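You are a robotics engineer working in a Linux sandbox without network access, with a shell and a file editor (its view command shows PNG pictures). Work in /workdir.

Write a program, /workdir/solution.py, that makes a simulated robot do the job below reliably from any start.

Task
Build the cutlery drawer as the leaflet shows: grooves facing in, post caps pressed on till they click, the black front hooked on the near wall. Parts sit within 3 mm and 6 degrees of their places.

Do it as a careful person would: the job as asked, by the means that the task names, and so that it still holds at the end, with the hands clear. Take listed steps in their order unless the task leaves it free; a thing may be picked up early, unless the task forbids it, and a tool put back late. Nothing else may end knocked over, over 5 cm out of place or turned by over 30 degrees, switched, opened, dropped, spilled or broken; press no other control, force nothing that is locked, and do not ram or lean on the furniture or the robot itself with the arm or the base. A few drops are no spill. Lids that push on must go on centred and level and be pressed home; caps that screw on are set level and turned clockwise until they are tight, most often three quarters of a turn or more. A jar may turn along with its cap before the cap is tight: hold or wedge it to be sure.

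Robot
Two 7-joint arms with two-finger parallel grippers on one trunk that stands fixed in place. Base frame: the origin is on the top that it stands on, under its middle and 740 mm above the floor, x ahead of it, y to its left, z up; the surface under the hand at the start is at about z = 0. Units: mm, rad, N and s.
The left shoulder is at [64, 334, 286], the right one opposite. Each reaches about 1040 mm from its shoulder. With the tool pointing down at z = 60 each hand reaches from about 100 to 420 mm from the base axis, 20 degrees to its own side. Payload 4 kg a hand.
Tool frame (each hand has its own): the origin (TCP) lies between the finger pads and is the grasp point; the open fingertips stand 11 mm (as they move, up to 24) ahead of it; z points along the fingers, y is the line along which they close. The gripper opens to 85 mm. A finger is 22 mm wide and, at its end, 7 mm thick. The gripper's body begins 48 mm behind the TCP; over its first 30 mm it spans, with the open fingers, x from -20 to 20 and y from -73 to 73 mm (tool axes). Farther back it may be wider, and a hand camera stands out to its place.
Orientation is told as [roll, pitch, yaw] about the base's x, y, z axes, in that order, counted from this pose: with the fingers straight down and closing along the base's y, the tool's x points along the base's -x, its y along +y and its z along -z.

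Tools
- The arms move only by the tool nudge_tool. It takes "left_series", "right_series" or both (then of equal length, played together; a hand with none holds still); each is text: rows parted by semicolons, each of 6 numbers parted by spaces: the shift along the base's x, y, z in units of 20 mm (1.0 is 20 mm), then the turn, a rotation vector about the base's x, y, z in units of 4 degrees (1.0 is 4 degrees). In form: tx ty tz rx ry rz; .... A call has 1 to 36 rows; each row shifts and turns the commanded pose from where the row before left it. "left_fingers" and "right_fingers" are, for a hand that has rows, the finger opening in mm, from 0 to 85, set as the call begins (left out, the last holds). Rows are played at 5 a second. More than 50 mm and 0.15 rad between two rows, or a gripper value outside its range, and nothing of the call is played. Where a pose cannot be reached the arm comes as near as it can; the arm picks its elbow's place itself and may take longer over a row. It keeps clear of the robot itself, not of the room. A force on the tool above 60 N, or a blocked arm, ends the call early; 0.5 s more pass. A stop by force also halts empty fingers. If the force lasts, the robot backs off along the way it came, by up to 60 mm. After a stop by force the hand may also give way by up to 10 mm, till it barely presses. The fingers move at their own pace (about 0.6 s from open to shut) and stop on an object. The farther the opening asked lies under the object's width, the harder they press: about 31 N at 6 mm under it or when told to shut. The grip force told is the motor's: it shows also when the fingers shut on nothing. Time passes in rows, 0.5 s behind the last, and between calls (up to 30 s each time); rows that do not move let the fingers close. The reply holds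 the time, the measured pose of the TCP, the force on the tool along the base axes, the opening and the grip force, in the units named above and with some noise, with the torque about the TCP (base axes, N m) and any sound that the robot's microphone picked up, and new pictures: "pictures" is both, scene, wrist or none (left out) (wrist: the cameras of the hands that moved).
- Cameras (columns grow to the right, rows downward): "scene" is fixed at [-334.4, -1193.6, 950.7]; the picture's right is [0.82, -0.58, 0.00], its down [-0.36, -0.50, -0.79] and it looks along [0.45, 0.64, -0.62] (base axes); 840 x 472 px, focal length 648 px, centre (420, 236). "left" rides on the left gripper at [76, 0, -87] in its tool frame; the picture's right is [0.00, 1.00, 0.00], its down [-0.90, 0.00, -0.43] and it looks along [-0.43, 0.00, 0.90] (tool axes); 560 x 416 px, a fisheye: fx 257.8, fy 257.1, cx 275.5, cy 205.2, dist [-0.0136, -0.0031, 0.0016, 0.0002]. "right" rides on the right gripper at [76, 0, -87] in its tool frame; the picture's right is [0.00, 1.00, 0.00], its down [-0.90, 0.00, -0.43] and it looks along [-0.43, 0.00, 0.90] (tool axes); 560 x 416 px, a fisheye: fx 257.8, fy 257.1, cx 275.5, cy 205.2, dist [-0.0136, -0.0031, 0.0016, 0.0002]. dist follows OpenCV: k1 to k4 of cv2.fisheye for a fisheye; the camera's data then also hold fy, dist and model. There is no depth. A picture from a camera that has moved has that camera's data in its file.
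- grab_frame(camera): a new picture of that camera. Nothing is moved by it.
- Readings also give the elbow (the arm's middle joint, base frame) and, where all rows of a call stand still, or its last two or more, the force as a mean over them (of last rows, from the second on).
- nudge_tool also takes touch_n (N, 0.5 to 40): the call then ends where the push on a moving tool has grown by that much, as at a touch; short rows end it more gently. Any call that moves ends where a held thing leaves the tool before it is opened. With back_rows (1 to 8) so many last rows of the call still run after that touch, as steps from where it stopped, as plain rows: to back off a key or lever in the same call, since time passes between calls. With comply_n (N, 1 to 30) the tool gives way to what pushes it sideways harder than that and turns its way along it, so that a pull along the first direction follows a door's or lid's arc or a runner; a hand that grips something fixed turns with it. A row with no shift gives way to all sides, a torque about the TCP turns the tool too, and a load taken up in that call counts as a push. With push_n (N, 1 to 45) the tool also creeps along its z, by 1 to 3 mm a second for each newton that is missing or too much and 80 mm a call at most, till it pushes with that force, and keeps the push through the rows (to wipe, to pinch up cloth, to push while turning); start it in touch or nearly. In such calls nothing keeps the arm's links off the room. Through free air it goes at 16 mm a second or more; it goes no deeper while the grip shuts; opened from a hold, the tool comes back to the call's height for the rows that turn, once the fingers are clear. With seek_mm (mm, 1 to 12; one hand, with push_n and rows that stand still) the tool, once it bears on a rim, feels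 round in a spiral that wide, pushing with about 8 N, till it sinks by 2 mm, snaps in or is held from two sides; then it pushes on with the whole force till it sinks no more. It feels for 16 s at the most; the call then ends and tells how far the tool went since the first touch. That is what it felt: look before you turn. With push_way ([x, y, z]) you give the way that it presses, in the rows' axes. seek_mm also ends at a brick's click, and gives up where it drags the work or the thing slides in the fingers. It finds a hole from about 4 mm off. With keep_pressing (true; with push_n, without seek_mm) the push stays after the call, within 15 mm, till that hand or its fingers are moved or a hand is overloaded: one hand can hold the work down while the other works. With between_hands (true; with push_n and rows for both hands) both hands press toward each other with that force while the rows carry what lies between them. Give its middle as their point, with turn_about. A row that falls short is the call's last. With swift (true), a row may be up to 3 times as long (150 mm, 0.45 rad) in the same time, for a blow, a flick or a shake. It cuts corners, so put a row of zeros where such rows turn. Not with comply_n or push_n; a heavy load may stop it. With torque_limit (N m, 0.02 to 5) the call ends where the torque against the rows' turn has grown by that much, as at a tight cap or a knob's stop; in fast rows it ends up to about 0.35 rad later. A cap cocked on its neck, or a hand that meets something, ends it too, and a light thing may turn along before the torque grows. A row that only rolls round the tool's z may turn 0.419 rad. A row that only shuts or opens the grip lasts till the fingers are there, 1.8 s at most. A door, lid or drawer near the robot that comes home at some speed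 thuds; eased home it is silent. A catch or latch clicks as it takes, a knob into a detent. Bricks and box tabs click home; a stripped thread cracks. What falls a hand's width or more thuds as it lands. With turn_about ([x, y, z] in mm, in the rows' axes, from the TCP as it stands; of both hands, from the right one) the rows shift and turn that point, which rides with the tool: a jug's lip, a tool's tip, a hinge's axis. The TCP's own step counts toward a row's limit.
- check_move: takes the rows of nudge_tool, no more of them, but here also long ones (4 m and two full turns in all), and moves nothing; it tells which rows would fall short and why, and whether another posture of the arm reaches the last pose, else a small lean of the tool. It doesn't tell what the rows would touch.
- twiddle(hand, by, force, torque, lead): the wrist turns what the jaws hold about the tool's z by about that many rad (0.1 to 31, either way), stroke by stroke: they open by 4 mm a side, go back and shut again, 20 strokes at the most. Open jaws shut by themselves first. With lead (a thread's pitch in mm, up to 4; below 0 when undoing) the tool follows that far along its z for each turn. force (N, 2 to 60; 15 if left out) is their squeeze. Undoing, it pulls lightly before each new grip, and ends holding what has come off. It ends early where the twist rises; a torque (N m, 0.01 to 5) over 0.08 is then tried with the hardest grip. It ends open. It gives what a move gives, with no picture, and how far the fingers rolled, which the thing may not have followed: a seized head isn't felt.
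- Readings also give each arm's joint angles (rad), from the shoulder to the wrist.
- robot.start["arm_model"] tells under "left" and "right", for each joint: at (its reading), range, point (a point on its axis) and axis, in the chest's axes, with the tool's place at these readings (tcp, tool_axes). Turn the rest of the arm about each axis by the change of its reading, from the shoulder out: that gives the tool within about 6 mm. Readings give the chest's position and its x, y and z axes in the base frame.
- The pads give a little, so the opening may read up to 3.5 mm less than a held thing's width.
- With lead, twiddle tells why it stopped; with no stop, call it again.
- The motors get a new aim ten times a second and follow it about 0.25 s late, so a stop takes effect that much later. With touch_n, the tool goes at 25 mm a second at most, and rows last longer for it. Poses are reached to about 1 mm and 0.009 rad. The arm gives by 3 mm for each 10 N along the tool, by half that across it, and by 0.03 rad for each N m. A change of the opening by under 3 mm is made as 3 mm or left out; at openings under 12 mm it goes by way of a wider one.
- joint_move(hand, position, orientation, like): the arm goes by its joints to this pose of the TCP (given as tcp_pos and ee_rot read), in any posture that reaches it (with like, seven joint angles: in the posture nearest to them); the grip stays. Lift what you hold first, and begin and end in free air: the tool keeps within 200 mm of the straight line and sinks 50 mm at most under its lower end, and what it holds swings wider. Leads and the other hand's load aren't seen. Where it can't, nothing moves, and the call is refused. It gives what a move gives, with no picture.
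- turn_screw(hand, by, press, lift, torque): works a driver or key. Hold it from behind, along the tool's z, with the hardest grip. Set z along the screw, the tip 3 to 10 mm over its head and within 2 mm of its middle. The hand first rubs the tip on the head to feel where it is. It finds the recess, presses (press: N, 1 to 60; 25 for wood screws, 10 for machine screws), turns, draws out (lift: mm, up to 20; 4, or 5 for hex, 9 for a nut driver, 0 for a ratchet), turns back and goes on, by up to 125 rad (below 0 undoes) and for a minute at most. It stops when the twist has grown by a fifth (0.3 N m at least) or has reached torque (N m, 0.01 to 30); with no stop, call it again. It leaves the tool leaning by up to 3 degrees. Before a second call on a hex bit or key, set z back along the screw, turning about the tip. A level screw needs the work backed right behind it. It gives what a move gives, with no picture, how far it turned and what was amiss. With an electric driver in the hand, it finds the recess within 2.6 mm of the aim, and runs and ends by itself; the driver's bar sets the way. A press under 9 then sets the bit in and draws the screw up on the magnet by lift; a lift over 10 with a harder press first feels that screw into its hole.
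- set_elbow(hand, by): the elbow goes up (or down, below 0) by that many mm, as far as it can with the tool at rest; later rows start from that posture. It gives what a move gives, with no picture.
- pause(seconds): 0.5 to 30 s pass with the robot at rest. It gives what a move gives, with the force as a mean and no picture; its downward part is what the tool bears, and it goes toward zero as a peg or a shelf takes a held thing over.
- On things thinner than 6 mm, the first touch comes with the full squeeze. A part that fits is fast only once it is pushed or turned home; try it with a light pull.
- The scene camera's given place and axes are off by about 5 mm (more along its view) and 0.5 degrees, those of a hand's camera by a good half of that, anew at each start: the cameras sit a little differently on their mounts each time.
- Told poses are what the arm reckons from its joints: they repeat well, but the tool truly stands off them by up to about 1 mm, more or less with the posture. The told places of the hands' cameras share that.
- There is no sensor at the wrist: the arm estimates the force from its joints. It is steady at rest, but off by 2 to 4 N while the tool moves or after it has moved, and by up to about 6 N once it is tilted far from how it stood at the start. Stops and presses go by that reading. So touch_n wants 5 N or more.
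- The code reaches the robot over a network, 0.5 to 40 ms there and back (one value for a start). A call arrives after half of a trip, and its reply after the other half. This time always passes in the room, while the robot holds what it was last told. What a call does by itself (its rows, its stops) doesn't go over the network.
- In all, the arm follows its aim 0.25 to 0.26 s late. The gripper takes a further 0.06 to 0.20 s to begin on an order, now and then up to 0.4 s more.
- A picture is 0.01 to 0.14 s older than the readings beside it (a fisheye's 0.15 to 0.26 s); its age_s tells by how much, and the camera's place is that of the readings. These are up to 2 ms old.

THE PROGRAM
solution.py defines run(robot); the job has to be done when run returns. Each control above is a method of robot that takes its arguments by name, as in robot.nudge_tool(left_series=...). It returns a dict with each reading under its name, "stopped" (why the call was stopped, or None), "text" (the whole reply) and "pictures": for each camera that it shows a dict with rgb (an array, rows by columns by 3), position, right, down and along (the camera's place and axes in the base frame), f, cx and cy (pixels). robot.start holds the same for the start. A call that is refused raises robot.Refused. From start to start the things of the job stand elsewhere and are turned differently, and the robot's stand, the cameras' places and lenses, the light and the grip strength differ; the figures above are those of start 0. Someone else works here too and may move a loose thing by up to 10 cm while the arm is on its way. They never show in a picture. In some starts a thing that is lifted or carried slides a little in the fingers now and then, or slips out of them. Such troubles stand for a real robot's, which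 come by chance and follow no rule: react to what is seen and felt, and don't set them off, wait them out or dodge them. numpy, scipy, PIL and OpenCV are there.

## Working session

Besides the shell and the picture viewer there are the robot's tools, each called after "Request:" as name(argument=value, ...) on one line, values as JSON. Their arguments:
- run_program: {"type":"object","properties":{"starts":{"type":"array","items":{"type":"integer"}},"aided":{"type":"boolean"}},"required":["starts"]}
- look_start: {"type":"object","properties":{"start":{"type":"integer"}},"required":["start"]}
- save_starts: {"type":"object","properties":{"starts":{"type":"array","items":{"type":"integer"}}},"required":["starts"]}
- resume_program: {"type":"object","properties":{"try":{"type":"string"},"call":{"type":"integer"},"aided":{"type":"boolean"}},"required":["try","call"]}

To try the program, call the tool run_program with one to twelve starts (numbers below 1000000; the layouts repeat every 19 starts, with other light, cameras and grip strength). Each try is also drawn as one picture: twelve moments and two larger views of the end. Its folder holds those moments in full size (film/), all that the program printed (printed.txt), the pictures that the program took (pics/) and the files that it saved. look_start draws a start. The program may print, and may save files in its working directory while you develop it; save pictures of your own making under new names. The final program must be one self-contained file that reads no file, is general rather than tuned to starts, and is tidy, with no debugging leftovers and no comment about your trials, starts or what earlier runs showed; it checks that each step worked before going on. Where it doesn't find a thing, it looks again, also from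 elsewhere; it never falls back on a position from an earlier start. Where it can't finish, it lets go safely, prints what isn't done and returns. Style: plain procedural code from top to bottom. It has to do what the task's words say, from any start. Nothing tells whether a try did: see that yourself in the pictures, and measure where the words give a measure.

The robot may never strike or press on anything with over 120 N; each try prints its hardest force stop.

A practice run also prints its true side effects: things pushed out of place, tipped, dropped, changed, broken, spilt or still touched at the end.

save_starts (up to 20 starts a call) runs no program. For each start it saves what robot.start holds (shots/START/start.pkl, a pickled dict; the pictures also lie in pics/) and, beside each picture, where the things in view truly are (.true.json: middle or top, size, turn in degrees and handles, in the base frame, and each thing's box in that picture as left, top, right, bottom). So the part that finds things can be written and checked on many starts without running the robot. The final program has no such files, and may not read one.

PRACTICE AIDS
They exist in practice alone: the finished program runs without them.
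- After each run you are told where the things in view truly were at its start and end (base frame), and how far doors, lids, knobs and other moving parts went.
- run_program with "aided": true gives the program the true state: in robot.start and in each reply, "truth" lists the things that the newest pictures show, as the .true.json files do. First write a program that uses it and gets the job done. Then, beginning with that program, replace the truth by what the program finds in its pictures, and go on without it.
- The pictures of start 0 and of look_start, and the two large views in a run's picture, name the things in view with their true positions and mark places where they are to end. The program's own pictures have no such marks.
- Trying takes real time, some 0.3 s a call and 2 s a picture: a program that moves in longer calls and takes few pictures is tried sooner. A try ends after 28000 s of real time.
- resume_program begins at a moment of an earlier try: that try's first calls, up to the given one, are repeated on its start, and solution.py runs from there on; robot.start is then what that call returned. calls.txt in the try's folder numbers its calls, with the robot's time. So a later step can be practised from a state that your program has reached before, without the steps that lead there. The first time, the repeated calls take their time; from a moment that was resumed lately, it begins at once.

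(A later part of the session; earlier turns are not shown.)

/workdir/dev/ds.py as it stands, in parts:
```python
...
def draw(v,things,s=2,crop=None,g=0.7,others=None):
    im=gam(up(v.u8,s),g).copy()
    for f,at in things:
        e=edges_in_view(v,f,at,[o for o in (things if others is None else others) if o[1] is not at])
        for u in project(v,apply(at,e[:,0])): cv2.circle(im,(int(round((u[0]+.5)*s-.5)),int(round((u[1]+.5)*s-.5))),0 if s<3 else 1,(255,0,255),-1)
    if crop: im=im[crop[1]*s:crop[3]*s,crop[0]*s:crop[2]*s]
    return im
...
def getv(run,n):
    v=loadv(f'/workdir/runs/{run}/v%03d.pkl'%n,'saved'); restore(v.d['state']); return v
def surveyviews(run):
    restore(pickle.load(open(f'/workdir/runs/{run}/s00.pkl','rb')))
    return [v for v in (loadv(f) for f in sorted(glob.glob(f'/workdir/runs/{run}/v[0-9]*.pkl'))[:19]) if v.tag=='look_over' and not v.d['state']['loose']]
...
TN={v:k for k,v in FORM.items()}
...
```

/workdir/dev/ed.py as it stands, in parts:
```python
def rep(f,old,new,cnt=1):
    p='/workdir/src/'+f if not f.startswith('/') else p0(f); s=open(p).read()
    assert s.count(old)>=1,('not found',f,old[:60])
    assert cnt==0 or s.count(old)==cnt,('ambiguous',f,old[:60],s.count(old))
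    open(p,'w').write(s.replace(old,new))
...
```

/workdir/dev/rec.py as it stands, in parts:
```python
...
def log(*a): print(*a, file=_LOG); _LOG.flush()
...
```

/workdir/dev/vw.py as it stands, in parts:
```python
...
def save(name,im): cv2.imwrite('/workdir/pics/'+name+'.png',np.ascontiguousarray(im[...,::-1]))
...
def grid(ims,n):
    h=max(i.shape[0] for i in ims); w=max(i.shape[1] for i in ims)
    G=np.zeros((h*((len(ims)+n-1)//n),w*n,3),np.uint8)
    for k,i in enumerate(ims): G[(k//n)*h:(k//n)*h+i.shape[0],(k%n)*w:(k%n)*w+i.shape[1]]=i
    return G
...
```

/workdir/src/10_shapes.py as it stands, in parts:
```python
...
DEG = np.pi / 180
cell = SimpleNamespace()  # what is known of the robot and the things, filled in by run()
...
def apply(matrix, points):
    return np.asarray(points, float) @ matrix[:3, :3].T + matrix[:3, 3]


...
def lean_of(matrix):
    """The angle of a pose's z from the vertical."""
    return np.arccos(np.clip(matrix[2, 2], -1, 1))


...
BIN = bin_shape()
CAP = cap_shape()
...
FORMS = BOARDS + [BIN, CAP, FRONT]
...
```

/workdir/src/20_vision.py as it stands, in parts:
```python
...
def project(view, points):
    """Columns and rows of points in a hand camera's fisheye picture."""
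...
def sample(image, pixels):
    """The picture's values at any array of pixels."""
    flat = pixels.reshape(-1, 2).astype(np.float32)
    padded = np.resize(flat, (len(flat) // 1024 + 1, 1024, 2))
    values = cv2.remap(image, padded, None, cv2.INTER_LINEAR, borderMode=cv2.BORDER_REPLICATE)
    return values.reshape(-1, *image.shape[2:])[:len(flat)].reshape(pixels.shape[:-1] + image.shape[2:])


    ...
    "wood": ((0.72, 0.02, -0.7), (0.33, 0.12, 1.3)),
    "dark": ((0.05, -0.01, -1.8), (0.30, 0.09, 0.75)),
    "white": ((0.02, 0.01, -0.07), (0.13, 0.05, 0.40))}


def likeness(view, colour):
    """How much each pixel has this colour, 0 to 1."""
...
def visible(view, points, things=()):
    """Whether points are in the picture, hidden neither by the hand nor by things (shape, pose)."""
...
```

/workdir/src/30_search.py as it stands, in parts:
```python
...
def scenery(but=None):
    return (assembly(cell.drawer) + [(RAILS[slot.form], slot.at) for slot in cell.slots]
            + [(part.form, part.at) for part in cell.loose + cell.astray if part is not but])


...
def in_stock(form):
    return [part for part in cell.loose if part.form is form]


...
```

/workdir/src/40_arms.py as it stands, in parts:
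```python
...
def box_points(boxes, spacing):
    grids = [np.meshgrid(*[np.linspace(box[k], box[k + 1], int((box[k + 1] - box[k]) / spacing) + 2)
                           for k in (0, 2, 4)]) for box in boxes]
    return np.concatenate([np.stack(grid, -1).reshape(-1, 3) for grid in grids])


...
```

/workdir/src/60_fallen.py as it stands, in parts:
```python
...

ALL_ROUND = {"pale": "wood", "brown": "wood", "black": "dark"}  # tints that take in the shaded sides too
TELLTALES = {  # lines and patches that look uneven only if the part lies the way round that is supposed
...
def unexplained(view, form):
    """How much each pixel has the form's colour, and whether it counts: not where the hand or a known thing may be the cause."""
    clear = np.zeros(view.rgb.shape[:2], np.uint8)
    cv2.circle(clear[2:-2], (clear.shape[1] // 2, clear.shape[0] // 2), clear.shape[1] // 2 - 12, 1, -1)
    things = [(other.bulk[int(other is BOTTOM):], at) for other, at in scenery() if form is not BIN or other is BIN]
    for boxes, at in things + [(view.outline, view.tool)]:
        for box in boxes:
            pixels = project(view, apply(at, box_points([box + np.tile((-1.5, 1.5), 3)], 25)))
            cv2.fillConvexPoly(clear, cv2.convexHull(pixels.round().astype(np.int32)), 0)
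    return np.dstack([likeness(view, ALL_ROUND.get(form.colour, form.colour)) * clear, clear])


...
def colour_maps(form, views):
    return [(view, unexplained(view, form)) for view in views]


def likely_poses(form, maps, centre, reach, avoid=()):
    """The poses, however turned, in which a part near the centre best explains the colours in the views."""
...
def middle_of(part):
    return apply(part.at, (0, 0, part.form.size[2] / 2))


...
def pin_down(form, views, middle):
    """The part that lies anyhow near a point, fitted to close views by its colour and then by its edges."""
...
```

```bash
cd /workdir; for s in 54 61 65 59 60 62; do python dev/ev2.py 018_start$s | cut -c1-220; done
```

```text
--- 018_start54 small
drill pc t77: DROP 
   v23 L pc[271 177 11] (-90 -0 0) s1.52 T d[-1 0 0] t90 z-2-25 R:pc r15 sd-0 
   v27 L pc[468 -342 9] (-86 -0 4) s1.41 T d[0 0 -2] t90 z-2-25 R:pc l24 sd1 
   v31 L pc[467 -352 7] (-0 8 82) s1.48 T d[0 0 -1] t0 z0-15 R:pc r24 sd1 
   v35 L pc[467 -351 6] (1 0 89) s1.45 T d[-1 0 -2] t0 z0-15
drill b t326: DROP 
   v44 L b[435 -248 48] (-44 -3 46) s1.19 
   v48 L b[433 -248 43] (7 -30 -59) s0.98 
   v52 L b[436 -246 26] (0 89 -1) s1.8 T d[1 0 -1] t90 z0-55 R:b l79 sd-1 
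   v56 L b[419 -286 26] (0 90 -0) s1.53 T d[-2 0 -2] t180 z0-56 R:b l79 sd0 
   v59 L b[155 42 28] (0 90 0) s1.6 T d[1 0 0] t90 z0-55 R:b r56 R:b l55 <<the left hand did not get there (it fell short)>> sd0 T d[0 0 0] t90 z0-55 <<no hand gets to a place to look from>>
drill pc t654: <<the right hand did not get there (it fell short)>> DROP 
   v68 L pc[472 -215 6] (2 3 87) s1.53 T d[0 0 -1] t0 z0-15
drill b t787: DROP T d[28 -157 -21] t0 z0-56 <<no hand gets to a place to look from>>
drill pc t844: <<the left hand did not get there (it fell short)>> DROP T d[-42 -84 -1] t0 z0-15
--- 018_start61 small
drill pc t78: DROP 
   v25 L pc[82 292 13] (-84 -1 6) s0.96 
   v29 L pc[96 317 11] (-80 2 10) s0.79 
   v33 L pc[93 311 12] (-83 -1 7) s0.78 T d[-220 197 -8] t0 z12-27 <<pc is not found where it was lost>>
drill b t315: <<b is not in the fingers>> 
   v49 L b[454 -126 46] (17 60 24) s0.52 
   v53 L b[454 -131 60] (-5 20 69) s0.6 
   v57 L b[449 -137 57] (-12 28 59) s0.62 T d[-16 38 30] t0 z0-56 <<b is not found where it was lost>> DROP 
   v73 L b[182 -209 41] (7 23 66) s0.57 
   v77 L b[177 -209 64] (-0 7 83) s0.55 
   v81 L b[142 -248 39] (13 6 76) s0.57 T d[-1 -31 11] t0 z0-56 <<b is not found where it was lost>>
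drill pc t645: DROP 
   v97 L pc[92 310 12] (-86 -0 4) s0.8 
   v101 L pc[90 305 12] (-81 -1 9) s0.76 
   v105 L pc[91 305 13] (-79 -0 11) s0.94 T d[-211 97 -6] t0 z12-27 <<pc is not found where it was lost>>
drill b t849: DROP 
   v121 L b[175 -169 52] (41 -45 16) s0.6 T d[-12 41 25] t0 z0-56
--- 018_start65 small
drill pc t85: DROP 
   v23 L pc[117 -211 5] (2 -1 -88) s1.49 T d[0 0 -2] t180 z0-15 R:pc r24 sd-1 
   v27 L pc[56 -736 6] (-1 4 -86) s1.65 T d[0 -1 -1] t180 z0-15 R:pc r24 sd1 
   v31 L pc[61 -736 11] (-84 -0 -6) s1.32 T d[0 0 -1] t84 z-4-28 R:pc r24 sd2 
   v35 L pc[58 -734 6] (-1 -1 -88) s1.65 T d[1 0 -2] t180 z0-15 R:pc r24 sd-1 
   v39 L pc[57 -735 6] (-2 3 -87) s1.65 T d[0 0 -2] t180 z0-15 R:pc r24 sd-1 
   v43 L pc[56 -735 6] (-2 2 -87) s1.63 T d[0 0 -1] t180 z0-15 R:pc r24 sd2 
   v47 L pc[61 -734 10] (-84 0 6) s1.36 T d[0 0 -2] t84 z-4-28 R:pc r24 sd1 
   v51 L pc[56 -731 9] (-80 -0 10) s1.33 T d[0 2 1] t0 z0-15 R:pc r24 sd5 <<pc cannot be stood up>> 
   v55 L pc[58 -733 9] (-89 -0 -1) s1.59 T d[1 0 -3] t90 z-2-25 R:pc r24 sd3 
   v59 L pc[55 -732 9] (-81 -1 9) s1.4 T d[0 2 2] t0 z0-15 R:pc r24 <<pc is not in the fingers>> 
   v67 L pc[67 -738 8] (-2 -3 87) s1.42 T d[0 -1 0] t0 z0-15
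drill b t730: DROP 
   v76 L b[243 -688 30] (-2 0 88) s0.64 
   v80 L b[285 -687 36] (-4 -12 78) s0.64 
   v84 L b[292 -704 55] (36 -5 53) s0.58 T d[34 8 25] t3 z0-61 <<b is not found where it was lost>>
drill pc t861: DROP T d[185 -492 47] t0 z0-15
--- 018_start59 f
drill f t204: DROP 
   v29 L f[289 6 45] (-1 -6 83) s1.05 
   v33 L f[258 17 33] (-4 -73 17) s1.59 T d[1 0 -4] t74 z-16-90 R:f r10 R:f l16 sd5 
   v37 L f[196 -87 60] (-0 3 87) s1.17 
   v41 L f[194 -85 39] (-1 0 89) s1.43 T d[0 -3 0] t0 z0-80
drill f t399: DROP 
   v50 L f[201 -104 39] (-0 1 89) s1.42 T d[-1 -2 -1] t0 z0-80
drill f t483: DROP 
   v59 L f[210 -87 28] (0 54 36) s1.48 T d[1 -2 1] t55 z-23-77 R:f r16 sd-1 
   v63 L f[215 45 42] (-0 -1 89) s1.32 T d[-4 -1 -2] t0 z4-84
drill f t651: DROP 
   v72 L f[216 -52 40] (5 55 34) s1.61 T d[-2 0 1] t56 z-23-100 R:pc l24 sd-2 
   v76 L pc[329 -84 10] (-85 0 5) s1.4 T d[0 2 3] t0 z0-15 R:pc r24 sd5 
   v80 L pc[107 -734 9] (-89 0 1) s1.4 T d[0 0 -2] t90 z-5-28 R:pc r24 sd1 
   v84 L pc[105 -734 12] (-88 -0 2) s1.46 T d[-1 2 5] t0 z0-15 R:pc r24 sd5 T d[7 1 1] t90 z-5-28
--- 018_start60 f
drill f t201: DROP 
   v29 L f[266 40 27] (-0 -83 7) s1.75 T d[0 -1 -4] t84 z-5-68 R:f r10 R:f l16 sd5 
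   v33 L f[196 -86 38] (-0 -0 90) s1.63 T d[0 -3 -1] t0 z0-80
drill f t359: DROP 
   v42 L f[195 -83 28] (-0 54 36) s1.75 T d[1 -2 1] t55 z-23-77 R:f r16 sd-0 
   v46 L f[214 44 43] (-0 -1 89) s1.48 T d[-3 0 -1] t0 z4-84
drill f t524: DROP 
   v55 L f[209 -38 65] (6 -23 66) s1.18 
   v59 L f[215 -32 42] (1 -0 89) s1.4 T d[-3 0 -1] t1 z0-87
drill f t623: DROP 
   v68 L f[220 -55 49] (-3 -3 86) s1.23 
   v72 L f[217 -55 49] (-3 1 87) s1.22 
   v76 L f[206 -43 64] (-2 -21 69) s1.1 T d[-12 12 21] t1 z0-86 R:f r16 sd7 
   v80 L f[214 41 43] (-0 -1 89) s1.48 T d[-3 0 -1] t0 z4-84
drill f t809: DROP 
   v89 L f[172 -14 26] (-0 -82 8) s1.84 T d[0 1 -4] t84 z-6-68 R:f r10 R:f l16
--- 018_start62 f
drill f t181: DROP 
   v31 L f[164 421 31] (1 57 33) s1.83 T d[1 1 2] t57 z-24-81 R:f l16 sd1 
   v35 L f[214 545 44] (-0 0 90) s1.5 T d[3 0 0] t0 z4-84
drill f t324: DROP 
   v44 L f[186 563 33] (0 68 22) s1.89 T d[1 0 3] t69 z-14-75 R:f l80 R:f r16 sd-0 
   v48 L f[285 -300 38] (0 0 90) s1.7 T d[0 3 -2] t0 z0-80
drill f t459: DROP 
   v63 L f[221 -203 32] (0 47 -43) s1.62 T d[0 -2 1] t133 z-20-82 R:f r80 R:f l16 sd-0 
   v67 L f[149 -234 39] (0 0 90) s1.57 T d[-2 -2 -1] t0 z0-80
drill f t656: DROP 
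   v76 L f[140 -215 21] (0 -67 23) s1.68 T d[0 -1 -5] t67 z-20-71 R:f r10 R:f l16 sd5 
   v80 L f[215 546 44] (-0 1 89) s1.48 T d[3 1 1] t0 z4-84
drill f t839: DROP 
   v92 L f[163 452 31] (0 61 29) s1.84 T d[1 1 3] t62 z-19-77 R:f l16 sd0
```

```bash
cd /workdir; cat dev/drop.py dev/rec.py dev/lo.py dev/rs.py dev/ev2.py dev/ds.py dev/ed.py
```

```text
# ---- development only: lets go of loads on purpose, early in the transport
_RNG = [None]; _DONE = set(); LIMIT = 950
DROP_P = {LONG_WALL: 0.4, SHORT_WALL: 0.5, LONG_DIVIDER: 0.7, CROSS_DIVIDER: 0.6, BIN: 0.5, CAP: 0.4, FRONT: 1.0}
def _drop(load):
    rng = _RNG[0]
    here = cell.aim[load.hand]; way = (cell.drawer @ load.seat)[:3, 3] - (here @ load.held)[:3, 3]
    f = max(0, rng.uniform(-0.15, 0.45)); up = 0 if f == 0 else max(0, 108 - (here @ load.held)[2, 3])
    glide(load.hand, raised(here, up))
    glide(load.hand, pose(way[0] * f, way[1] * f, up) @ here @ pose(*rng.normal(0, 2, 2), 0, *rng.normal(0, 0.05, 3)))
    trace('!DROP', load.form.name, np.round((cell.aim[load.hand] @ load.held)[:3, 3]))
    play(load.hand, [cell.aim[load.hand]] * 3, min(85, load.width + 8))
    if load.width > 70: play(load.hand, [cell.aim[load.hand]] * 3, 60)
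    raise Trouble('dropped on purpose')
_take_aim = take_aim
def take_aim(load):
    if len(cell.built) not in _DONE:
        _DONE.add(len(cell.built))
        if _RNG[0].random() < DROP_P[load.form]: _drop(load)
    return _take_aim(load)
class _Over(Exception): pass
_command = command
def command(control, **arguments):
    if cell.reading['time_s'] > LIMIT: raise _Over()
    return _command(control, **arguments)
def _drills(forms):
    for form in itertools.cycle(forms):
        log('=====', 'drill', form.name, cell.reading['time_s'], 'cpu', round(_tm.process_time()))
        trouble, dropped = None, False
        for attempt in range(6):
            try:
                recover(form, trouble, attempt)
                if dropped: break
                load = approach(form); pick_up(load); dropped = True; _drop(load)
            except Trouble as error:
                trace('TROUBLE', error); trouble = error
        else:
            trace('!GAVE UP'); cell.astray = []
def run(robot):
    seed = int(np.asarray(robot.start['pictures']['left']['rgb']).astype(np.int64).sum()); _RNG[0] = np.random.default_rng(seed)
    mode = MODES[seed % len(MODES)]; trace('!MODE', mode, _os.getcwd())
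    wake(robot)
    try:
        survey()
        if mode == 'late':
            for form in (LONG_WALL, SHORT_WALL): DROP_P[form] = 0
        if mode in ('walls', 'late'):
            for form in SEATS:
                while free_seats(form): fit_part(form)
        elif mode == 'small': _drills([CAP, BIN])
        elif mode == 'front':
            DROP_P[LONG_WALL] = 0; fit_part(LONG_WALL); fit_part(LONG_WALL); _drills([FRONT])
    except Trouble as trouble: print('Not done:', trouble)
    except _Over: print('time is up')
MODES = ['walls', 'late', 'small', 'front']


# ======== development harness (not part of the final program) ========
import pickle as _pk, time as _tm, os as _os, re as _re, sys as _sys
_make_view = make_view
_N = [0]
def _load():
    l = getattr(cell, 'load', None)
    return l and {**vars(l), 'form': FORMS.index(l.form), 'part': l.part.at}
def _state():
    return dict(mount=dict(cell.mount), drawer=cell.drawer, white=dict(getattr(cell, 'white', {})), aim=dict(cell.aim), parked=dict(cell.parked),
                built=[(FORMS.index(f), l) for f, l in getattr(cell, 'built', [])], loose=[(FORMS.index(p.form), p.at) for p in getattr(cell, 'loose', [])],
                slots=[(FORMS.index(p.form), p.at) for p in cell.slots], astray2=[(FORMS.index(p.form), p.at) for p in cell.astray], leaflets=cell.leaflets, drawer_for=dict(cell.drawer_for), shoulder=cell.shoulder, twist_sign=cell.twist_sign, load=_load())
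_TN = {'long wall': 'long drawer wall', 'short wall': 'short drawer wall', 'long divider': 'long divider', 'cross divider': 'cross divider', 'bin': 'drawer bin', 'post cap': 'post cap', 'front': 'hook-on drawer front'}
def make_view(hand, picture, tool, width):
    _N[0] += 1
    ok, png = cv2.imencode('.png', np.asarray(picture['rgb']))
    f = _sys._getframe(2)
    if f.f_back.f_code.co_name == 'look_about': f = f.f_back.f_back
    truth = cell.reading.get('truth')
    _pk.dump(dict(hand=hand, picture={**{k: v for k, v in picture.items() if k != 'rgb'}, 'png': png}, tool=tool, width=width,
                  mount=cell.mount[hand], drawer=cell.drawer, tag=f.f_code.co_name, t=cell.reading['time_s'], state=_state(), truth=truth), open('v%03d.pkl' % _N[0], 'wb'))
    note_ = ''
    l = getattr(cell, 'load', None)
    if truth and l:
        c = apply(tool @ l.held, (0, 0, l.form.size[2] / 2))
        near = [t for t in truth if t.get('name') == _TN[l.form.name] and 'centre' in t]
        if near:
            t = min(near, key=lambda t: np.linalg.norm(np.array(t['centre']) - c))
            note_ = 'true-est %s tilt %s foot %s' % (np.round((np.array(t['centre']) - c) @ (tool @ l.held)[:3, :3], 1), t.get('tilt'), t.get('foot_top_z'))
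    log('  view', _N[0], f.f_code.co_name, note_)
    v = _make_view(hand, picture, tool, width); v.n = _N[0]
    return v
_LOG = open('log.txt', 'w')
def log(*a): print(*a, file=_LOG); _LOG.flush()
def trace(*a): log('#', *[round(float(x), 2) if isinstance(x, (float, np.floating)) else x for x in a])
np.set_printoptions(suppress=True, linewidth=200)
_play = play
def play(hand, poses, fingers=None, **options):
    want = poses[-1]
    r = _play(hand, poses, fingers, **options)
    m = measured(hand); R = cell.reading
    extra = [l for l in R['text'].split('\n') if l.strip() and not l.startswith(('left', 'right', 'time', 'chest', 'truth'))]
    log('  %5.1f' % R['time_s'], hand[0], len(poses), 'to', np.round(want[:3, 3], 1), 'err', np.round(m[:3, 3] - want[:3, 3], 1), np.round(unpose(m @ np.linalg.inv(want))[3:] / DEG, 1),
        'F', R[hand + '_ft_force'], 'M', R[hand + '_moment'], 'w', R[hand + '_width'], 'E', int(np.linalg.norm(np.array(R[hand + '_elbow']) - posture(hand, m)[0])), options or '', [e.split('; the commanded')[0][:200] for e in extra[:6]] or '')
    return r
_fit_part = fit_part
def fit_part(form):
    log('=====', len(cell.built), form.name, cell.reading['time_s'], 'cpu', round(_tm.process_time()))
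    _pk.dump(_state(), open('s%02d.pkl' % len(cell.built), 'wb'))
    return _fit_part(form)
_locate = locate
def locate(lost):
    form, place = lost.form, middle_of(lost)
    try:
        part = _locate(lost); place = middle_of(part)
    finally:
        near = [t for t in cell.reading.get('truth') or [] if t.get('name') == _TN[form.name] and 'centre' in t]
        for t in sorted(near, key=lambda t: np.linalg.norm(np.array(t['centre'])[:2] - place[:2]))[:1]:
            trace('truly', t['centre'], 'tilt', t.get('tilt'), 'yaw', t.get('yaw'), t.get('foot_top_z'))
    return part
# offline: the locate calls of runs
exec(open('/workdir/dev/ds.py').read())
import re
VERB=os.environ.get('V')
_t=trace
LINES=[]
def trace(*a):
    if a[0] in('colour','located') or VERB: LINES.append(' '.join(str(round(float(x),2) if isinstance(x,(float,np.floating)) else x) for x in a))
def groups(run):
    form=None; cur=[]; out=[]; far=None; place=None
    for l in open(f'/workdir/runs/{run}/log.txt'):
        if l.startswith('====='): form=[f for f in FORMS if ' '+f.name+' ' in l][0]; cur=[]; far=None
        m=re.match(r'\s+view (\d+) look_round',l)
        if m: cur.append(int(m[1]))
        if l.startswith('# colour') and cur:
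            if far is None: far=cur
            else: out.append((form,far,cur)); far=None
            cur=[]
    return out
def short(s): return re.sub(r'\s+',' ',s).replace('[ ','[').replace('. ',' ').replace('.]',']')
def check(run,k,form,far,near,show=False):
    t0=time.process_time(); LINES.clear()
    V=[getv(run,n) for n in far]; place=np.mean([v.camera[:3,3] for v in V],0)*(1,1,0)
    m=middle_of(likely_poses(form,colour_maps(form,V),place,(230,230))[0])
    V=[getv(run,n) for n in near]; m2=np.mean([v.camera[:3,3] for v in V],0)*(1,1,0)
    part=pin_down(form,V,m if np.linalg.norm((m-m2)[:2])<90 else m2)
    T=[t for v in V for t in v.d['truth'] or [] if t['name']==TN[form]]
    c=middle_of(part); t=min(T,key=lambda t:np.linalg.norm(t['centre']-c)) if T else None
    P=apply(part.at,form.edges[:,0] if form is CAP else box_points(form.bulk,300))
    if VERB: print('\n'.join(map(short,LINES)))
    print(short('%s:%d %s far %s %.2f| %s %s s%.2f c%s z%s | true d%s tilt %s z%s cpu %.0f'%(run[4:],k,form.name,np.round(m-c),float(LINES[0].split('[')[1].split()[0]),np.round(c),np.round(np.arcsin(part.at[2,:3])/DEG),part.score,LINES[-1].split()[-1],np.round([P[:,2].min(),P[:,2].max()]),t and np.round(c-t['centre'],1),t and t['tilt'],t and t['foot_top_z'],time.process_time()-t0)),flush=True)
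    if show: save('t',grid([draw(v,[(form,part.at)],1,others=scenery()+[(form,part.at)]) if show==1 else draw(v,[(form,part.at)],3,crop=cropof(v,c),others=scenery()) for v in V],2))
def cropof(v,c):
    u=np.clip(project(v,c[None])[0],(90,70),(470,346)).astype(int); return u[0]-90,u[1]-70,u[0]+90,u[1]+70
if __name__=='__main__':
    for a in sys.argv[1:]:
        run,_,ks=a.partition(':'); G=groups(run)
        for k in (map(int,ks.split(',')) if ks else range(len(G))): check(run,k,*G[k],show=int(os.environ.get('SHOW',0)))
# rescue planner on synthetic poses, kinematic stub
import sys
ARGS=sys.argv[1:]; sys.argv=sys.argv[:1]
src=open('/workdir/dev/fake.py').read().replace("if __name__=='__main__':","if False:")
exec(src)
SHORT={'lw':LONG_WALL,'sw':SHORT_WALL,'ld':LONG_DIVIDER,'cd':CROSS_DIVIDER,'b':BIN,'pc':CAP,'f':FRONT}
def trace(*a):
    if a[0]=='TROUBLE': OUT.append('!!%s'%a[1])
_close=close_on
def close_on(load):
    PLAN[:]=[load]; OUT.append(load.form.name[:7]+'[%s w%g lean%d]'%(load.hand[0],load.width,lean_of(load.part.at@load.grip@DOWN)/DEG)); _close(load)
TARGET=[]
_sd=set_down
def set_down(load,at): _sd(load,at); TARGET[:]=[at]; PLAN.clear()
def setup(k,form):
    global WORLD
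    WORLD=list(layout(k)); things=WORLD[1]
    for f,n,xy in((CAP,4,[(-170,-60),(-170,0),(-170,60),(-170,110)]),(BIN,2,[(50,-300),(50,-400)])):
        for p in xy[sum(g is f for g,_ in things):]: things.append((f,WORLD[0]@pose(*p)))
    r=Fake(k); wake(r); cell.drawer=WORLD[0]; cell.drawer_for={h:cell.drawer for h in HANDS}; cell.leaflets=LEAF
    cell.loose=[Part(f,a) for f,a in things]; cell.slots=[p for p in cell.loose if p.form in RAILS]
    cell.parked=dict.fromkeys(HANDS,False)
    for h in HANDS: park(h,alone=False)
    for f in SEATS:
        if f is form: break
        for s in SEATS[f]: cell.built.append((f,s))
        cell.loose=[p for p in cell.loose if p.form is not f]
    return r
def rest_pose(form,rot,xy,yaw):
    """lets the part sink on to what is there"""
    at=pose(*xy,150,rz=yaw)@rot@pose(z=-form.size[2]/2)
    pts=form.edges[:,0] if form is CAP else box_points(form.bulk,4)
    z=lowest(form,at)
    things=scenery()
    while z>0.01:
        t=raised(at,-min(1,z)); P=apply(t,pts)
        if P[:,2].min()<95 and any(inside(f.bulk,apply(np.linalg.inv(a),P)).any() for f,a in things if np.linalg.norm(a[:2,3]-at[:2,3])<330): break
        at=t; z-=min(1,z)
    return at
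def case(k,name,rotname,seed):
    form=SHORT[name]; r=setup(k,form); rng=np.random.default_rng(seed)
    part=in_stock(form)[rng.integers(len(in_stock(form)))]; cell.loose.remove(part)
    f=rng.uniform(0,0.6); xy=part.at[:2,3]*(1-f)+f*cell.drawer[:2,3]+rng.normal(0,25,2)
    rot={'flat':pose(rx=np.pi/2),'flat2':pose(rx=-np.pi/2),'lean':pose(rx=0.8),'lean2':pose(rx=-0.8),'upside':pose(rx=np.pi),'end':pose(ry=np.pi/2),
         'hooks':pose(rx=-67*DEG),'handle':pose(rx=53*DEG),'up':pose()}[rotname]
    yaw=heading(part.at)+rng.normal(0,0.25) if form in RAILS else rng.uniform(0,6.3)
    at=rest_pose(form,rot,xy,yaw); OUT.clear(); PLAN.clear(); at0=at; TARGET.clear()
    global locate
    locate=lambda lost: Part(lost.form,lost.at,1.5)
    cell.astray=[Part(form,at)]; t0=time.process_time(); rows=r.rows
    try:
        for _ in range(8):
            if not cell.astray: break
            retrieve()
            if TARGET: at=TARGET.pop(); OUT.append('z%.1f'%at[2,2])
        ok='ok' if not cell.astray else 'FAIL not done'
    except Trouble as e: ok='FAIL %s'%e
    c=apply(between(cell.drawer,at0),(0,0,form.size[2]/2))
    print(k,name,rotname,seed,np.round(c),'low %.0f'%lowest(form,at0),' '.join(OUT),ok,'->',np.round(at[:3,3]-cell.drawer[:3,3]),'cpu %.1f'%(time.process_time()-t0),'t %d'%((r.rows-rows)/5),flush=True)
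if __name__=='__main__':
    for a in ARGS:
        name,rot,n=a.split(':')
        for seed in range(*map(int,n.split('-'))) : case((0,1,5,4,2,6)[seed%6],name,rot,seed)
import sys,re,glob
def sh(s): return re.sub(r'\s+',' ',s).replace('[ ','[').replace('. ',' ').replace('.]',']').replace('.0,',',').replace('.0]',']').replace(', ',' ').replace(' ]',']').strip()
AB={'long wall':'lw','short wall':'sw','long divider':'ld','cross divider':'cd','post cap':'pc','front':'f','bin':'b'}
for a in sys.argv[1:]:
  for d in sorted(glob.glob('/workdir/runs/%s*'%a)):
    out='--- '+d.split('/')[-1]; head=None; view=0
    for l in open(d+'/log.txt'):
        l=sh(l)
        for k,v in AB.items(): l=l.replace('the '+k,v).replace(k,v)
        w=l.split()
        if l.startswith('view'): view=w[1]
        elif l.startswith('====='): head='\n'+' '.join(w[1:3])+' t%d:'%float(w[3]); continue
        e=None
        if l.startswith('# !MODE'): out+=' '+w[2]
        elif l.startswith('# !DROP'): e='DROP'
        elif l.startswith('# !'): e=l[2:]
        elif l.startswith('# TROUBLE') and 'on purpose' not in l: e='<<'+l[10:].split(';')[0][:110]+'>>'
        elif l.startswith('# located'):
            m=re.findall(r'-?\d+\.?\d*',l); C=[float(x) for x in m[:3]]; e='\n   v%s L %s[%d %d %d] (%s %s %s) s%s'%(view,w[2],*C,*m[3:7])
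        elif l.startswith('# truly'):
            m=re.findall(r'-?\d+\.?\d*',l); e='T d[%d %d %d] t%s z%s-%s'%(*[round(C[k]-float(m[k])) for k in range(3)],m[3],m[-2],m[-1])
        elif l.startswith('# rescue'): e='R:%s %s%d'%(w[2],w[3][0],float(w[4]))
        elif l.startswith('# set down'): e='sd%.0f'%float(w[3])
        if e:
            if head: out+=head; head=None
            out+=' '+e
    print(out)
# offline dataset access
import sys,pickle,glob,os,time
sys.path.insert(0,'/workdir/dev')
for f in sorted(glob.glob('/workdir/src/[1-9]*.py')): exec(compile(open(f).read(),f,'exec'))
from vw import save,up,grid,gam
cell.drawer_for={}; cell.mount={h:np.eye(4) for h in HANDS}; cell.drawer=None; cell.shunned=[]; cell.slots=[]; cell.astray=[]
def loadv(f,mount=None):
    d=pickle.load(open(f,'rb')); p=dict(d['picture']); p['rgb']=cv2.imdecode(p['png'],cv2.IMREAD_COLOR)
    if mount=='saved': cell.mount[d['hand']]=d['mount']
    v=make_view(d['hand'],p,d['tool'],d['width']); v.tag=d['tag']; v.u8=p['rgb']; v.file=f; v.d=d; v.n=int(f[-7:-4]); return v
def views(run,mount=None): return [loadv(f,mount) for f in sorted(glob.glob(f'/workdir/runs/{run}/v[0-9]*.pkl'))]
def truth(run): return pickle.load(open(f'/workdir/runs/{run}/truth.pkl','rb'))
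RUNS=['007_start0','007_start5']+['009_start%d'%k for k in (1,2,4,7,12,15,16,17)]
FORM={'long drawer wall':LONG_WALL,'short drawer wall':SHORT_WALL,'long divider':LONG_DIVIDER,'cross divider':CROSS_DIVIDER,'drawer bin':BIN,'post cap':CAP,'hook-on drawer front':FRONT}
def true_pose(t):
    f=FORM[t['name']]; c=t['centre']; z=t['foot_top_z'][0]; y=t['yaw']*DEG
    if f is BIN: return pose(c[0],c[1],z,rz=y+np.pi/2)
    if f is FRONT: return pose(c[0],c[1],z,rz=y)@pose(0,2.5)
    if f in (LONG_WALL,SHORT_WALL): return pose(c[0],c[1],z,rz=y+np.pi)
    return pose(c[0],c[1],z,rz=y)
def true_things(run):
    T=truth(run); out=[]
    for t in T['things']:
        if t['name'] in FORM:
            p=true_pose(t)
            if not any(f is FORM[t['name']] and np.linalg.norm(q[:3,3]-p[:3,3])<5 for f,q in out): out.append((FORM[t['name']],p))
    return T['D'],out
def calviews(run):
    M=pickle.load(open('/workdir/dev/mounts.pkl','rb'))
    for h in HANDS: cell.mount[h]=M[run,h]
    return views(run)
def draw(v,things,s=2,crop=None,g=0.7,others=None):
    im=gam(up(v.u8,s),g).copy()
    for f,at in things:
        e=edges_in_view(v,f,at,[o for o in (things if others is None else others) if o[1] is not at])
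        for u in project(v,apply(at,e[:,0])): cv2.circle(im,(int(round((u[0]+.5)*s-.5)),int(round((u[1]+.5)*s-.5))),0 if s<3 else 1,(255,0,255),-1)
    if crop: im=im[crop[1]*s:crop[3]*s,crop[0]*s:crop[2]*s]
    return im
def setwhite(V,D):
    cell.white={}
    for h in HANDS:
        v=[v for v in V if v.hand==h and v.tag=='cal'][0]
        P=apply(D,box_points([(-70,70,-110,110,12.2,12.3)],10)); ok=visible(v,P)
        cell.white[h]=np.median(sample(v.rgb,project(v,P[ok])),0)
WANT=[LONG_WALL]*2+[SHORT_WALL]*2+[LONG_DIVIDER]+[CROSS_DIVIDER]*3+[BIN]*2+[CAP]*4+[FRONT]
np.set_printoptions(suppress=True, linewidth=200)
def trace(*a): print('#',*[round(float(x), 2) if isinstance(x, (float, np.floating)) else x for x in a])
def restore(s):
    for k,v in s.items(): setattr(cell,k,v)
    cell.built=[(FORMS[i],l) for i,l in s['built']]; cell.loose=[Part(FORMS[i],a) for i,a in s['loose']]
    cell.slots=[Part(FORMS[i],a) for i,a in s.get('slots',[])]; cell.searched=[]; cell.astray=[Part(FORMS[i],a) for i,a in s.get('astray2',[])]
    cell.load=s.get('load') and SimpleNamespace(**{**s['load'],'form':FORMS[s['load']['form']]})
def getv(run,n):
    v=loadv(f'/workdir/runs/{run}/v%03d.pkl'%n,'saved'); restore(v.d['state']); return v
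def surveyviews(run):
    restore(pickle.load(open(f'/workdir/runs/{run}/s00.pkl','rb')))
    return [v for v in (loadv(f) for f in sorted(glob.glob(f'/workdir/runs/{run}/v[0-9]*.pkl'))[:19]) if v.tag=='look_over' and not v.d['state']['loose']]
def allviews(runs,pred):
    for run in runs:
        for f in sorted(glob.glob(f'/workdir/runs/{run}/v[0-9]*.pkl')):
            d=pickle.load(open(f,'rb'))
            if pred(d): yield run,getv(run,int(f[-7:-4]))
def loadform(d): return (d['state'].get('load') or {}).get('form')
TN={v:k for k,v in FORM.items()}
def true_of(v,form,at):
    c=apply(at,(0,0,form.size[2]/2)); T=[t for t in v.d['truth'] if t['name']==TN[form]]
    return min(T,key=lambda t:np.linalg.norm(t['centre']-c)) if T else None
R15=['015_start%d'%k for k in (19,20,24,34,21,23,27,25)]
R13=['012_start0','012_start1','013_start0','013_start1','013_start5','013_start15']
def index(runs):
    out=[]
    for run in runs:
        p=f'/workdir/runs/{run}/index.pkl'
        if not os.path.exists(p):
            L=[]
            for f in sorted(glob.glob(f'/workdir/runs/{run}/v[0-9]*.pkl')):
                d=pickle.load(open(f,'rb')); L.append((int(f[-7:-4]),d['tag'],loadform(d),len(d['state']['built']),bool(d.get('truth')),d['tool'][2,3]))
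            pickle.dump(L,open(p,'wb'))
        out+=[(run,*r) for r in pickle.load(open(p,'rb'))]
    return out
def rep(f,old,new,cnt=1):
    p='/workdir/src/'+f if not f.startswith('/') else p0(f); s=open(p).read()
    assert s.count(old)>=1,('not found',f,old[:60])
    assert cnt==0 or s.count(old)==cnt,('ambiguous',f,old[:60],s.count(old))
    open(p,'w').write(s.replace(old,new))
def p0(f): return f
def between_rep(f,a,b,new):
    p='/workdir/src/'+f; s=open(p).read(); i=s.index(a); j=s.index(b,i+1) if b else len(s)
    open(p,'w').write(s[:i]+new+s[j:])
S,V,F,A,T='10_shapes.py','20_vision.py','30_search.py','40_arms.py','50_steps.py'
```

```bash
cd /workdir; cat > dev/lo.py <<'EOF'
# offline: the locate calls of runs.  usage: lo.py RUN[:lastview,...]
exec(open('/workdir/dev/ds.py').read())
import re
VERB=os.environ.get('V')
LINES=[]
def trace(*a):
    if a[0] in('colour','located') or VERB: LINES.append(' '.join(str(round(float(x),2) if isinstance(x,(float,np.floating)) else x) for x in a))
def groups(run):
    """(form, far views or None, close views)"""
    cur=[]; out=[]; far=None; L=list(open(f'/workdir/runs/{run}/log.txt')); pend=None
    for l in L:
        m=re.match(r'\s+view (\d+) look_round',l)
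        if m:
            if pend: far=pend; pend=None
            cur.append(int(m[1]))
        if l.startswith('# colour') and cur: pend=cur; cur=[]
        if l.startswith('# located') and pend:
            form=[f for f in FORMS if l.startswith('# located '+f.name+' ')][0]
            out.append((form,far,pend)); far=pend=None
    return out
def short(s): return re.sub(r'\s+',' ',s).replace('[ ','[').replace('. ',' ').replace('.]',']')
def truths(V,form):
    out=[]
    for v in V:
        for t in v.d['truth'] or []:
            if t['name']==TN[form] and 'centre' in t: out.append(t)
    return out
def known(t,form):
    return any(f is form and np.linalg.norm(apply(a,(0,0,form.size[2]/2))-t['centre'])<10 for f,a in scenery())
def check(run,form,far,near,show=False):
    t0=time.process_time(); LINES.clear(); txt=''
    if far:
        V=[getv(run,n) for n in far]; place=np.mean([v.camera[:3,3] for v in V],0)*(1,1,0)
        f=likely_poses(form,colour_maps(form,V),place,(230,230))[0]; m=middle_of(f)
        T=[t for t in truths(V,form) if not known(t,form)]
        txt='far %s %.2f miss %s'%(np.round(m),f.score,T and min(np.round(np.linalg.norm(t['centre']-m)) for t in T))
    V=[getv(run,n) for n in near]; m2=np.mean([v.camera[:3,3] for v in V],0)*(1,1,0)
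    part=pin_down(form,V,m if far and np.linalg.norm((m-m2)[:2])<60 else m2)
    T=truths(V,form)
    c=middle_of(part); t=min(T,key=lambda t:np.linalg.norm(t['centre']-c)) if T else None
    P=apply(part.at,form.edges[:,0] if form is CAP else box_points(form.bulk,300))
    if VERB: print('\n'.join(map(short,LINES)))
    bad=not t or np.linalg.norm(c-t['centre'])>7 or min(abs(lean_of(part.at)/DEG-t['tilt']),abs(180-lean_of(part.at)/DEG-t['tilt']) if form.cuts else 999)>12
    print(short('%s %s:%d %s %s| %s t%.0f s%.2f c%s z%s | true d%s t%s z%s cpu %.0f'%('XX' if bad else 'ok',run[4:],near[-1],form.name,txt,np.round(c),lean_of(part.at)/DEG,part.score,LINES[-1].split()[-1],np.round([P[:,2].min(),P[:,2].max()]),t and np.round(c-t['centre']),t and t['tilt'],t and np.round(t['foot_top_z']),time.process_time()-t0)),flush=True)
    if show: save('t',grid([draw(v,[(form,part.at)],1,others=scenery()+[(form,part.at)]) if show==1 else draw(v,[(form,part.at)],3,crop=cropof(v,c),others=scenery()) for v in V],2))
    return part,V
def cropof(v,c):
    u=np.clip(project(v,c[None])[0],(90,70),(470,346)).astype(int); return u[0]-90,u[1]-70,u[0]+90,u[1]+70
if __name__=='__main__':
    only=os.environ.get('F')
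    for a in sys.argv[1:]:
        run,_,ks=a.partition(':')
        for g in groups(run):
            if (not ks or str(g[2][-1]) in ks.split(',')) and (not only or g[0].name in only.split(',')): check(run,*g,show=int(os.environ.get('SHOW',0)))
EOF
export OMP_NUM_THREADS=1; V=1 SHOW=1 python dev/lo.py 018_start61:49
```

```text
colour [0.23 0.22 0.21 0.2 0.19 0.19] [470 -138 46] [5 -4 -84]
colour [0.2 0.2 0.2 0.2 0.19 0.19] [481 -145 70] [-14 24 62]
fit [481 -145 70] [-14 23 63] 0.01 440 0.2 0.16 0.0 24.52 0.59
fit [480 -148 50] [6 -19 69] 0.04 440 0.19 0.16 0.0 10.27 0.61
fit [464 -127 51] [32 -53 -17] 0.05 198 0.19 0.0 0.0 -0.08 0.22
fit [477 -133 55] [38 15 48] 0.02 436 0.18 0.16 0.0 2.92 0.56
fit [468 -124 60] [29 26 -49] 0.04 198 0.17 0.0 0.0 7.1 0.16
fit [451 -142 68] [-8 17 71] 0.03 436 0.15 0.16 0.0 28.07 0.56
fit [480 -148 50] [5 -21 69] 0.05 440 0.19 0.16 0.0 10.63 0.61
fit [477 -146 50] [4 71 19] 0.1 286 0.05 0.13 0.0 11.86 0.42
fit [480 -148 50] [6 19 -70] 0.06 88 0.1 0.0 0.0 10.39 0.1
fit [480 -147 50] [6 -70 -19] 0.05 154 0.11 0.1 0.0 11.19 0.34
located bin [480.4 -147.5 50 ] [5 -21 69] 0.61 0.2
XX start61:49 bin far [470 -138 46] 0.23 miss 42.0| [480 -148 50] t21 s0.61 c0.2 z[11 89] | true d[15 27 22] t0 z[0 56] cpu 3
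```

View /workdir/pics/t.png

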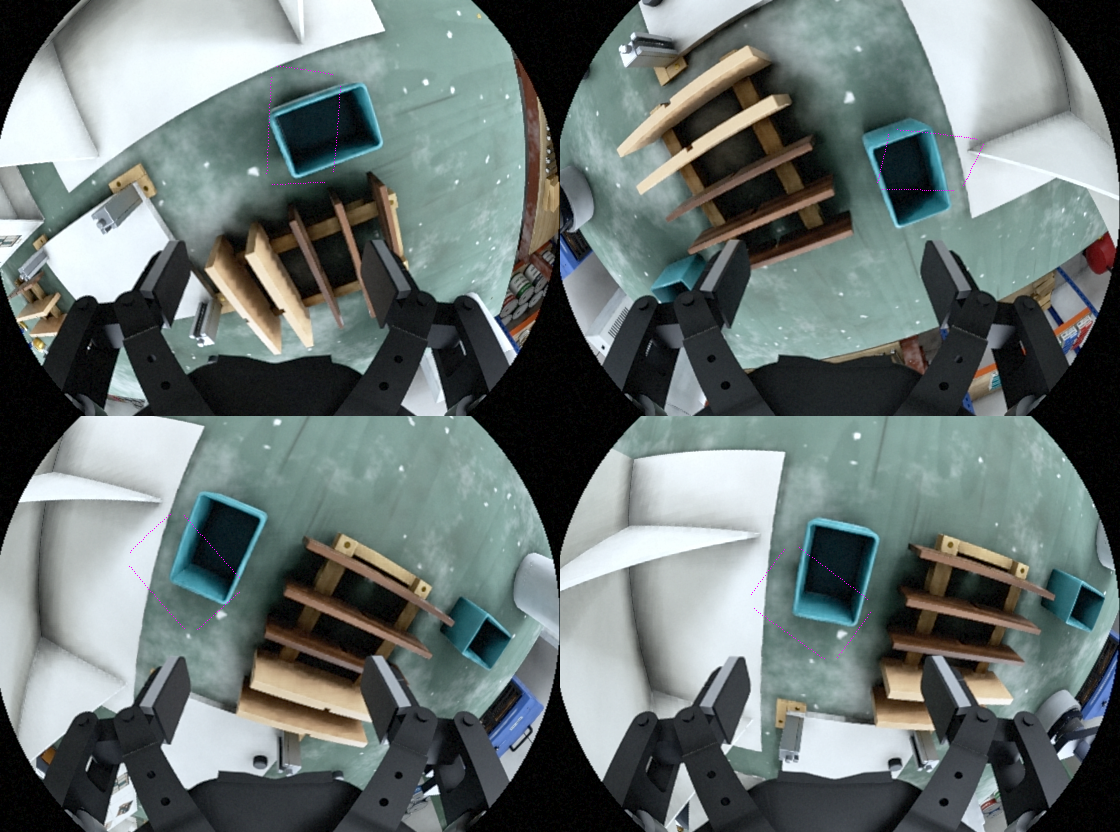

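```bash
cd /workdir; cat > /tmp/tb.py <<'EOF'
exec(open('/workdir/dev/ds.py').read())
runs=[os.path.basename(d) for d in sorted(glob.glob('runs/016_*'))+sorted(glob.glob('runs/018_*'))]
def tints(v,P):
    red, green, blue = cv2.split(np.log(cv2.GaussianBlur(v.rgb, (0, 0), 0.7) / cell.white[v.hand] + 0.05))
    return sample(np.dstack([red - blue, green - (red + blue) / 2, green]),project(v,P))
for run in runs:
    V=surveyviews(run); B=in_stock(BIN)
    faces={'out':box_points([(-34,34,s*27.7,s*27.7,8,50) for s in(-1,1)],6),'in':box_points([(-30,30,s*24.3,s*24.3,8,50) for s in(-1,1)],6),'floor':box_points([(-30,30,-20,20,2.3,2.3)],6),
           'bench':box_points([(-50,50,s*38,s*48,0,0) for s in(-1,1)],6)}
    out=run[4:]
    for k,P0 in faces.items():
        X=[]
        for b in B:
            for v in V:
                v.camera=v.told@cell.mount[v.hand]
                if np.linalg.norm(v.camera[:3,3]-b.at[:3,3])>430: continue
                P=apply(b.at,P0); P=P[visible(v,P,scenery())]
                if len(P): X.append(tints(v,P))
        X=np.concatenate(X) if X else np.zeros((1,3))
        out+=' %s %s'%(k,np.round(np.median(X,0).astype(float),2))
    print(out)
EOF
OMP_NUM_THREADS=1 python /tmp/tb.py
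```

```text
start40 out [-0.65  0.33 -1.15] in [-0.76  0.33 -1.95] floor [-0.13  0.06 -2.76] bench [-0.    0.16 -1.  ]
start41 out [-0.68  0.31 -0.71] in [-0.71  0.32 -1.3 ] floor [-0.22  0.12 -2.62] bench [ 0.01  0.12 -0.7 ]
start42 out [-0.65  0.32 -1.28] in [-0.62  0.3  -1.7 ] floor [-0.18  0.11 -2.65] bench [ 0.09  0.14 -2.04]
start43 out [-0.6   0.29 -0.52] in [-0.86  0.38 -1.8 ] floor [-0.4   0.21 -2.33] bench [-0.05  0.18 -0.99]
start44 out [-0.67  0.3  -1.16] in [-0.81  0.31 -1.96] floor [-0.24  0.08 -2.68] bench [-0.04  0.16 -1.53]
start45 out [-0.5   0.26 -0.59] in [-0.76  0.38 -1.39] floor [-0.25  0.17 -2.5 ] bench [ 0.06  0.14 -0.82]
start46 out [-0.86  0.38 -0.87] in [-0.78  0.33 -1.25] floor [-0.49  0.21 -2.3 ] bench [-0.04  0.15 -1.04]
start47 out [-0.72  0.3  -0.72] in [-0.82  0.33 -1.44] floor [-0.26  0.1  -2.62] bench [-0.06  0.16 -1.39]
start48 out [-0.65  0.3  -0.93] in [-0.8   0.37 -1.96] floor [-0.32  0.17 -2.39] bench [ 0.02  0.19 -1.45]
start49 out [-0.6   0.25 -0.67] in [-0.91  0.34 -1.98] floor [-0.19  0.07 -2.71] bench [-0.12  0.17 -1.16]
start50 out [-0.8   0.35 -0.6 ] in [-0.88  0.39 -1.52] floor [-0.28  0.14 -2.48] bench [-0.02  0.17 -1.  ]
start51 out [-0.54  0.26 -0.66] in [-0.92  0.39 -1.7 ] floor [-0.47  0.2  -2.34] bench [-0.02  0.15 -0.96]Traceback (most recent call last):
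  File "/tmp/tb.py", line 7, in <module>
    V=surveyviews(run); B=in_stock(BIN)
  File "<string>", line 56, in surveyviews
FileNotFoundError: [Errno 2] No such file or directory: '/workdir/runs/018_start54/s00.pkl'
```

```bash
cd /workdir; python - <<'EOF'
exec(open('dev/ed.py').read())
rep(V,'''    "dark": ((0.05, -0.01, -1.8), (0.30, 0.09, 0.75)),
''','''    "dark": ((0.05, -0.01, -1.8), (0.30, 0.09, 0.75)),
    "shaded teal": ((-0.74, 0.32, -1.2), (0.26, 0.15, 1.2)),
    "deep teal": ((-0.34, 0.15, -2.55), (0.17, 0.10, 0.35)),
''')
rep('60_fallen.py','''ALL_ROUND = {"pale": "wood", "brown": "wood", "black": "dark"}  # tints that take in the shaded sides too''',
'''ALL_ROUND = {  # tints that take in the shaded sides too
    "pale": ["wood"], "brown": ["wood"], "black": ["dark"], "grey": ["grey"], "teal": ["shaded teal", "deep teal"]}''')
rep('60_fallen.py','''np.dstack([likeness(view, ALL_ROUND.get(form.colour, form.colour)) * clear, clear])''','''np.dstack([np.max([likeness(view, tint) for tint in ALL_ROUND[form.colour]], 0) * clear, clear])''')
EOF
export OMP_NUM_THREADS=1; (F=bin python dev/lo.py 018_start61 018_start63 > /tmp/a.txt &  F=bin python dev/lo.py 018_start54 018_start65 018_start58 018_start56 018_start57 > /tmp/b.txt; wait); cat /tmp/a.txt /tmp/b.txt;  V=1 SHOW=2 python dev/lo.py 018_start65:51
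```

```text
XX start61:49 bin far [464 -171 43] 0.48 miss 16.0| [467 -170 46] t163 s1.06 c0.47 z[6 86] | true d[2 5 18] t0 z[0 56] cpu 3
ok start61:53 bin | [465 -175 28] t1 s1.80 c0.46 z[-1 57] | true d[0 -0 0] t0 z[0 56] cpu 2
ok start61:57 bin | [465 -175 28] t0 s1.81 c0.48 z[-0 57] | true d[0 0 0] t0 z[0 56] cpu 2
XX start61:73 bin far [145 -215 31] 0.46 miss 4.0| [144 -207 44] t30 s1.14 c0.44 z[4 84] | true d[-0 10 16] t0 z[0 56] cpu 3
ok start61:77 bin | [144 -217 28] t0 s1.75 c0.45 z[-1 56] | true d[-0 -0 -0] t0 z[0 56] cpu 2
ok start61:81 bin | [144 -218 29] t3 s1.65 c0.46 z[-2 59] | true d[0 -1 1] t0 z[0 56] cpu 2
XX start61:121 bin far [188 -202 46] 0.46 miss 20.0| [195 -214 48] t31 s1.08 c0.45 z[-1 96] | true d[7 -4 20] t0 z[0 56] cpu 3
XX start63:89 bin | [432 -345 39] t26 s1.17 c0.52 z[-4 81] | true d[7 5 11] t0 z[0 56] cpu 2
ok start63:93 bin | [423 -349 28] t1 s1.83 c0.51 z[-1 57] | true d[-2 1 -0] t0 z[0 56] cpu 2
ok start63:97 bin | [423 -349 28] t1 s1.79 c0.49 z[-1 57] | true d[-2 1 0] t0 z[0 56] cpu 2
XX start54:44 bin far [436 -245 27] 0.61 miss 2.0| [442 -246 33] t104 s1.41 c0.63 z[-1 67] | true d[6 -0 5] t90 z[0 55] cpu 3
XX start54:48 bin | [436 -243 41] t97 s1.12 c0.64 z[-4 86] | true d[0 3 13] t90 z[0 55] cpu 2
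ok start54:52 bin | [437 -246 27] t91 s1.72 c0.66 z[-2 56] | true d[1 -0 -1] t90 z[0 55] cpu 2
XX start54:56 bin | [420 -286 26] t90 s1.43 c0.58 z[-1 54] | true d[-2 -0 -2] t180 z[0 56] cpu 2
XX start54:59 bin | [154 39 54] t68 s1.04 c0.66 z[-0 109] | true d[-1 -3 26] t90 z[0 55] cpu 2
XX start65:76 bin far [259 -714 51] 0.45 miss 21.0| [257 -708 34] t24 s1.09 c0.38 z[-2 71] | true d[-2 4 4] t3 z[0 61] cpu 3
XX start65:80 bin | [254 -706 57] t140 s1.01 c0.4 z[15 99] | true d[-5 6 27] t3 z[0 61] cpu 2
XX start65:84 bin | [259 -710 43] t85 s1.16 c0.42 z[12 75] | true d[-0 2 13] t3 z[0 61] cpu 2
colour [0.71 0.71 0.71 0.7 0.7 0.7 ] [55 -734 13] [-72 16 8]
fit [54 -734 12] [-73 16 5] 0.6 203 0.7 0.1 0.0 0.06 1.47
fit [55 -735 9] [-70 17 10] 0.62 183 0.59 0.1 0.0 -3.43 1.35
fit [57 -736 8] [-82 2 -8] 0.6 187 0.62 0.09 0.0 -3.28 1.33
fit [53 -737 12] [-64 22 14] 0.46 144 0.61 0.1 0.0 -1.02 1.25
fit [54 -734 12] [69 -20 5] 0.61 203 0.59 0.1 0.0 0.01 1.38
fit [53 -734 14] [42 -47 -7] 0.48 186 0.68 0.08 0.0 3.09 1.29
fit [56 -735 6] [7 0 83] 0.81 166 0.57 0.0 0.0 -2.46 1.38
fit [56 -734 8] [-2 -14 -75] 0.79 185 0.61 -0.05 0.0 -1.76 1.2
fit [56 -732 11] [-88 0 -2] 0.5 187 0.51 0.1 0.0 -0.98 1.18
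fit [53 -733 14] [-88 -0 2] 0.48 147 0.48 0.05 0.0 2.43 1.04
fit [53 -734 10] [-85 -0 5] 0.52 166 0.52 0.05 0.0 -2.4 1.12
fit [55 -732 11] [-85 -0 5] 0.52 169 0.6 0.02 0.0 -1.9 1.13
fit [55 -732 10] [-89 -0 1] 0.53 185 0.66 0.13 0.0 -2.01 1.43
fit [54 -734 14] [-88 0 -2] 0.52 166 0.63 0.04 0.0 2.45 1.2
fit [56 -734 11] [-83 -0 -7] 0.57 187 0.65 0.12 0.0 -0.55 1.43
fit [56 -734 11] [-83 0 7] 0.5 185 0.63 0.06 0.0 -1.52 1.22
located post cap [55 -732.3 9.9] [-89 -0 1] 1.43 0.71
XX start65:51 post cap | [55 -732 10] t89 s1.43 c0.71 z[-2 22] | true d[-1 2 2] t0 z[0 15] cpu 2
```

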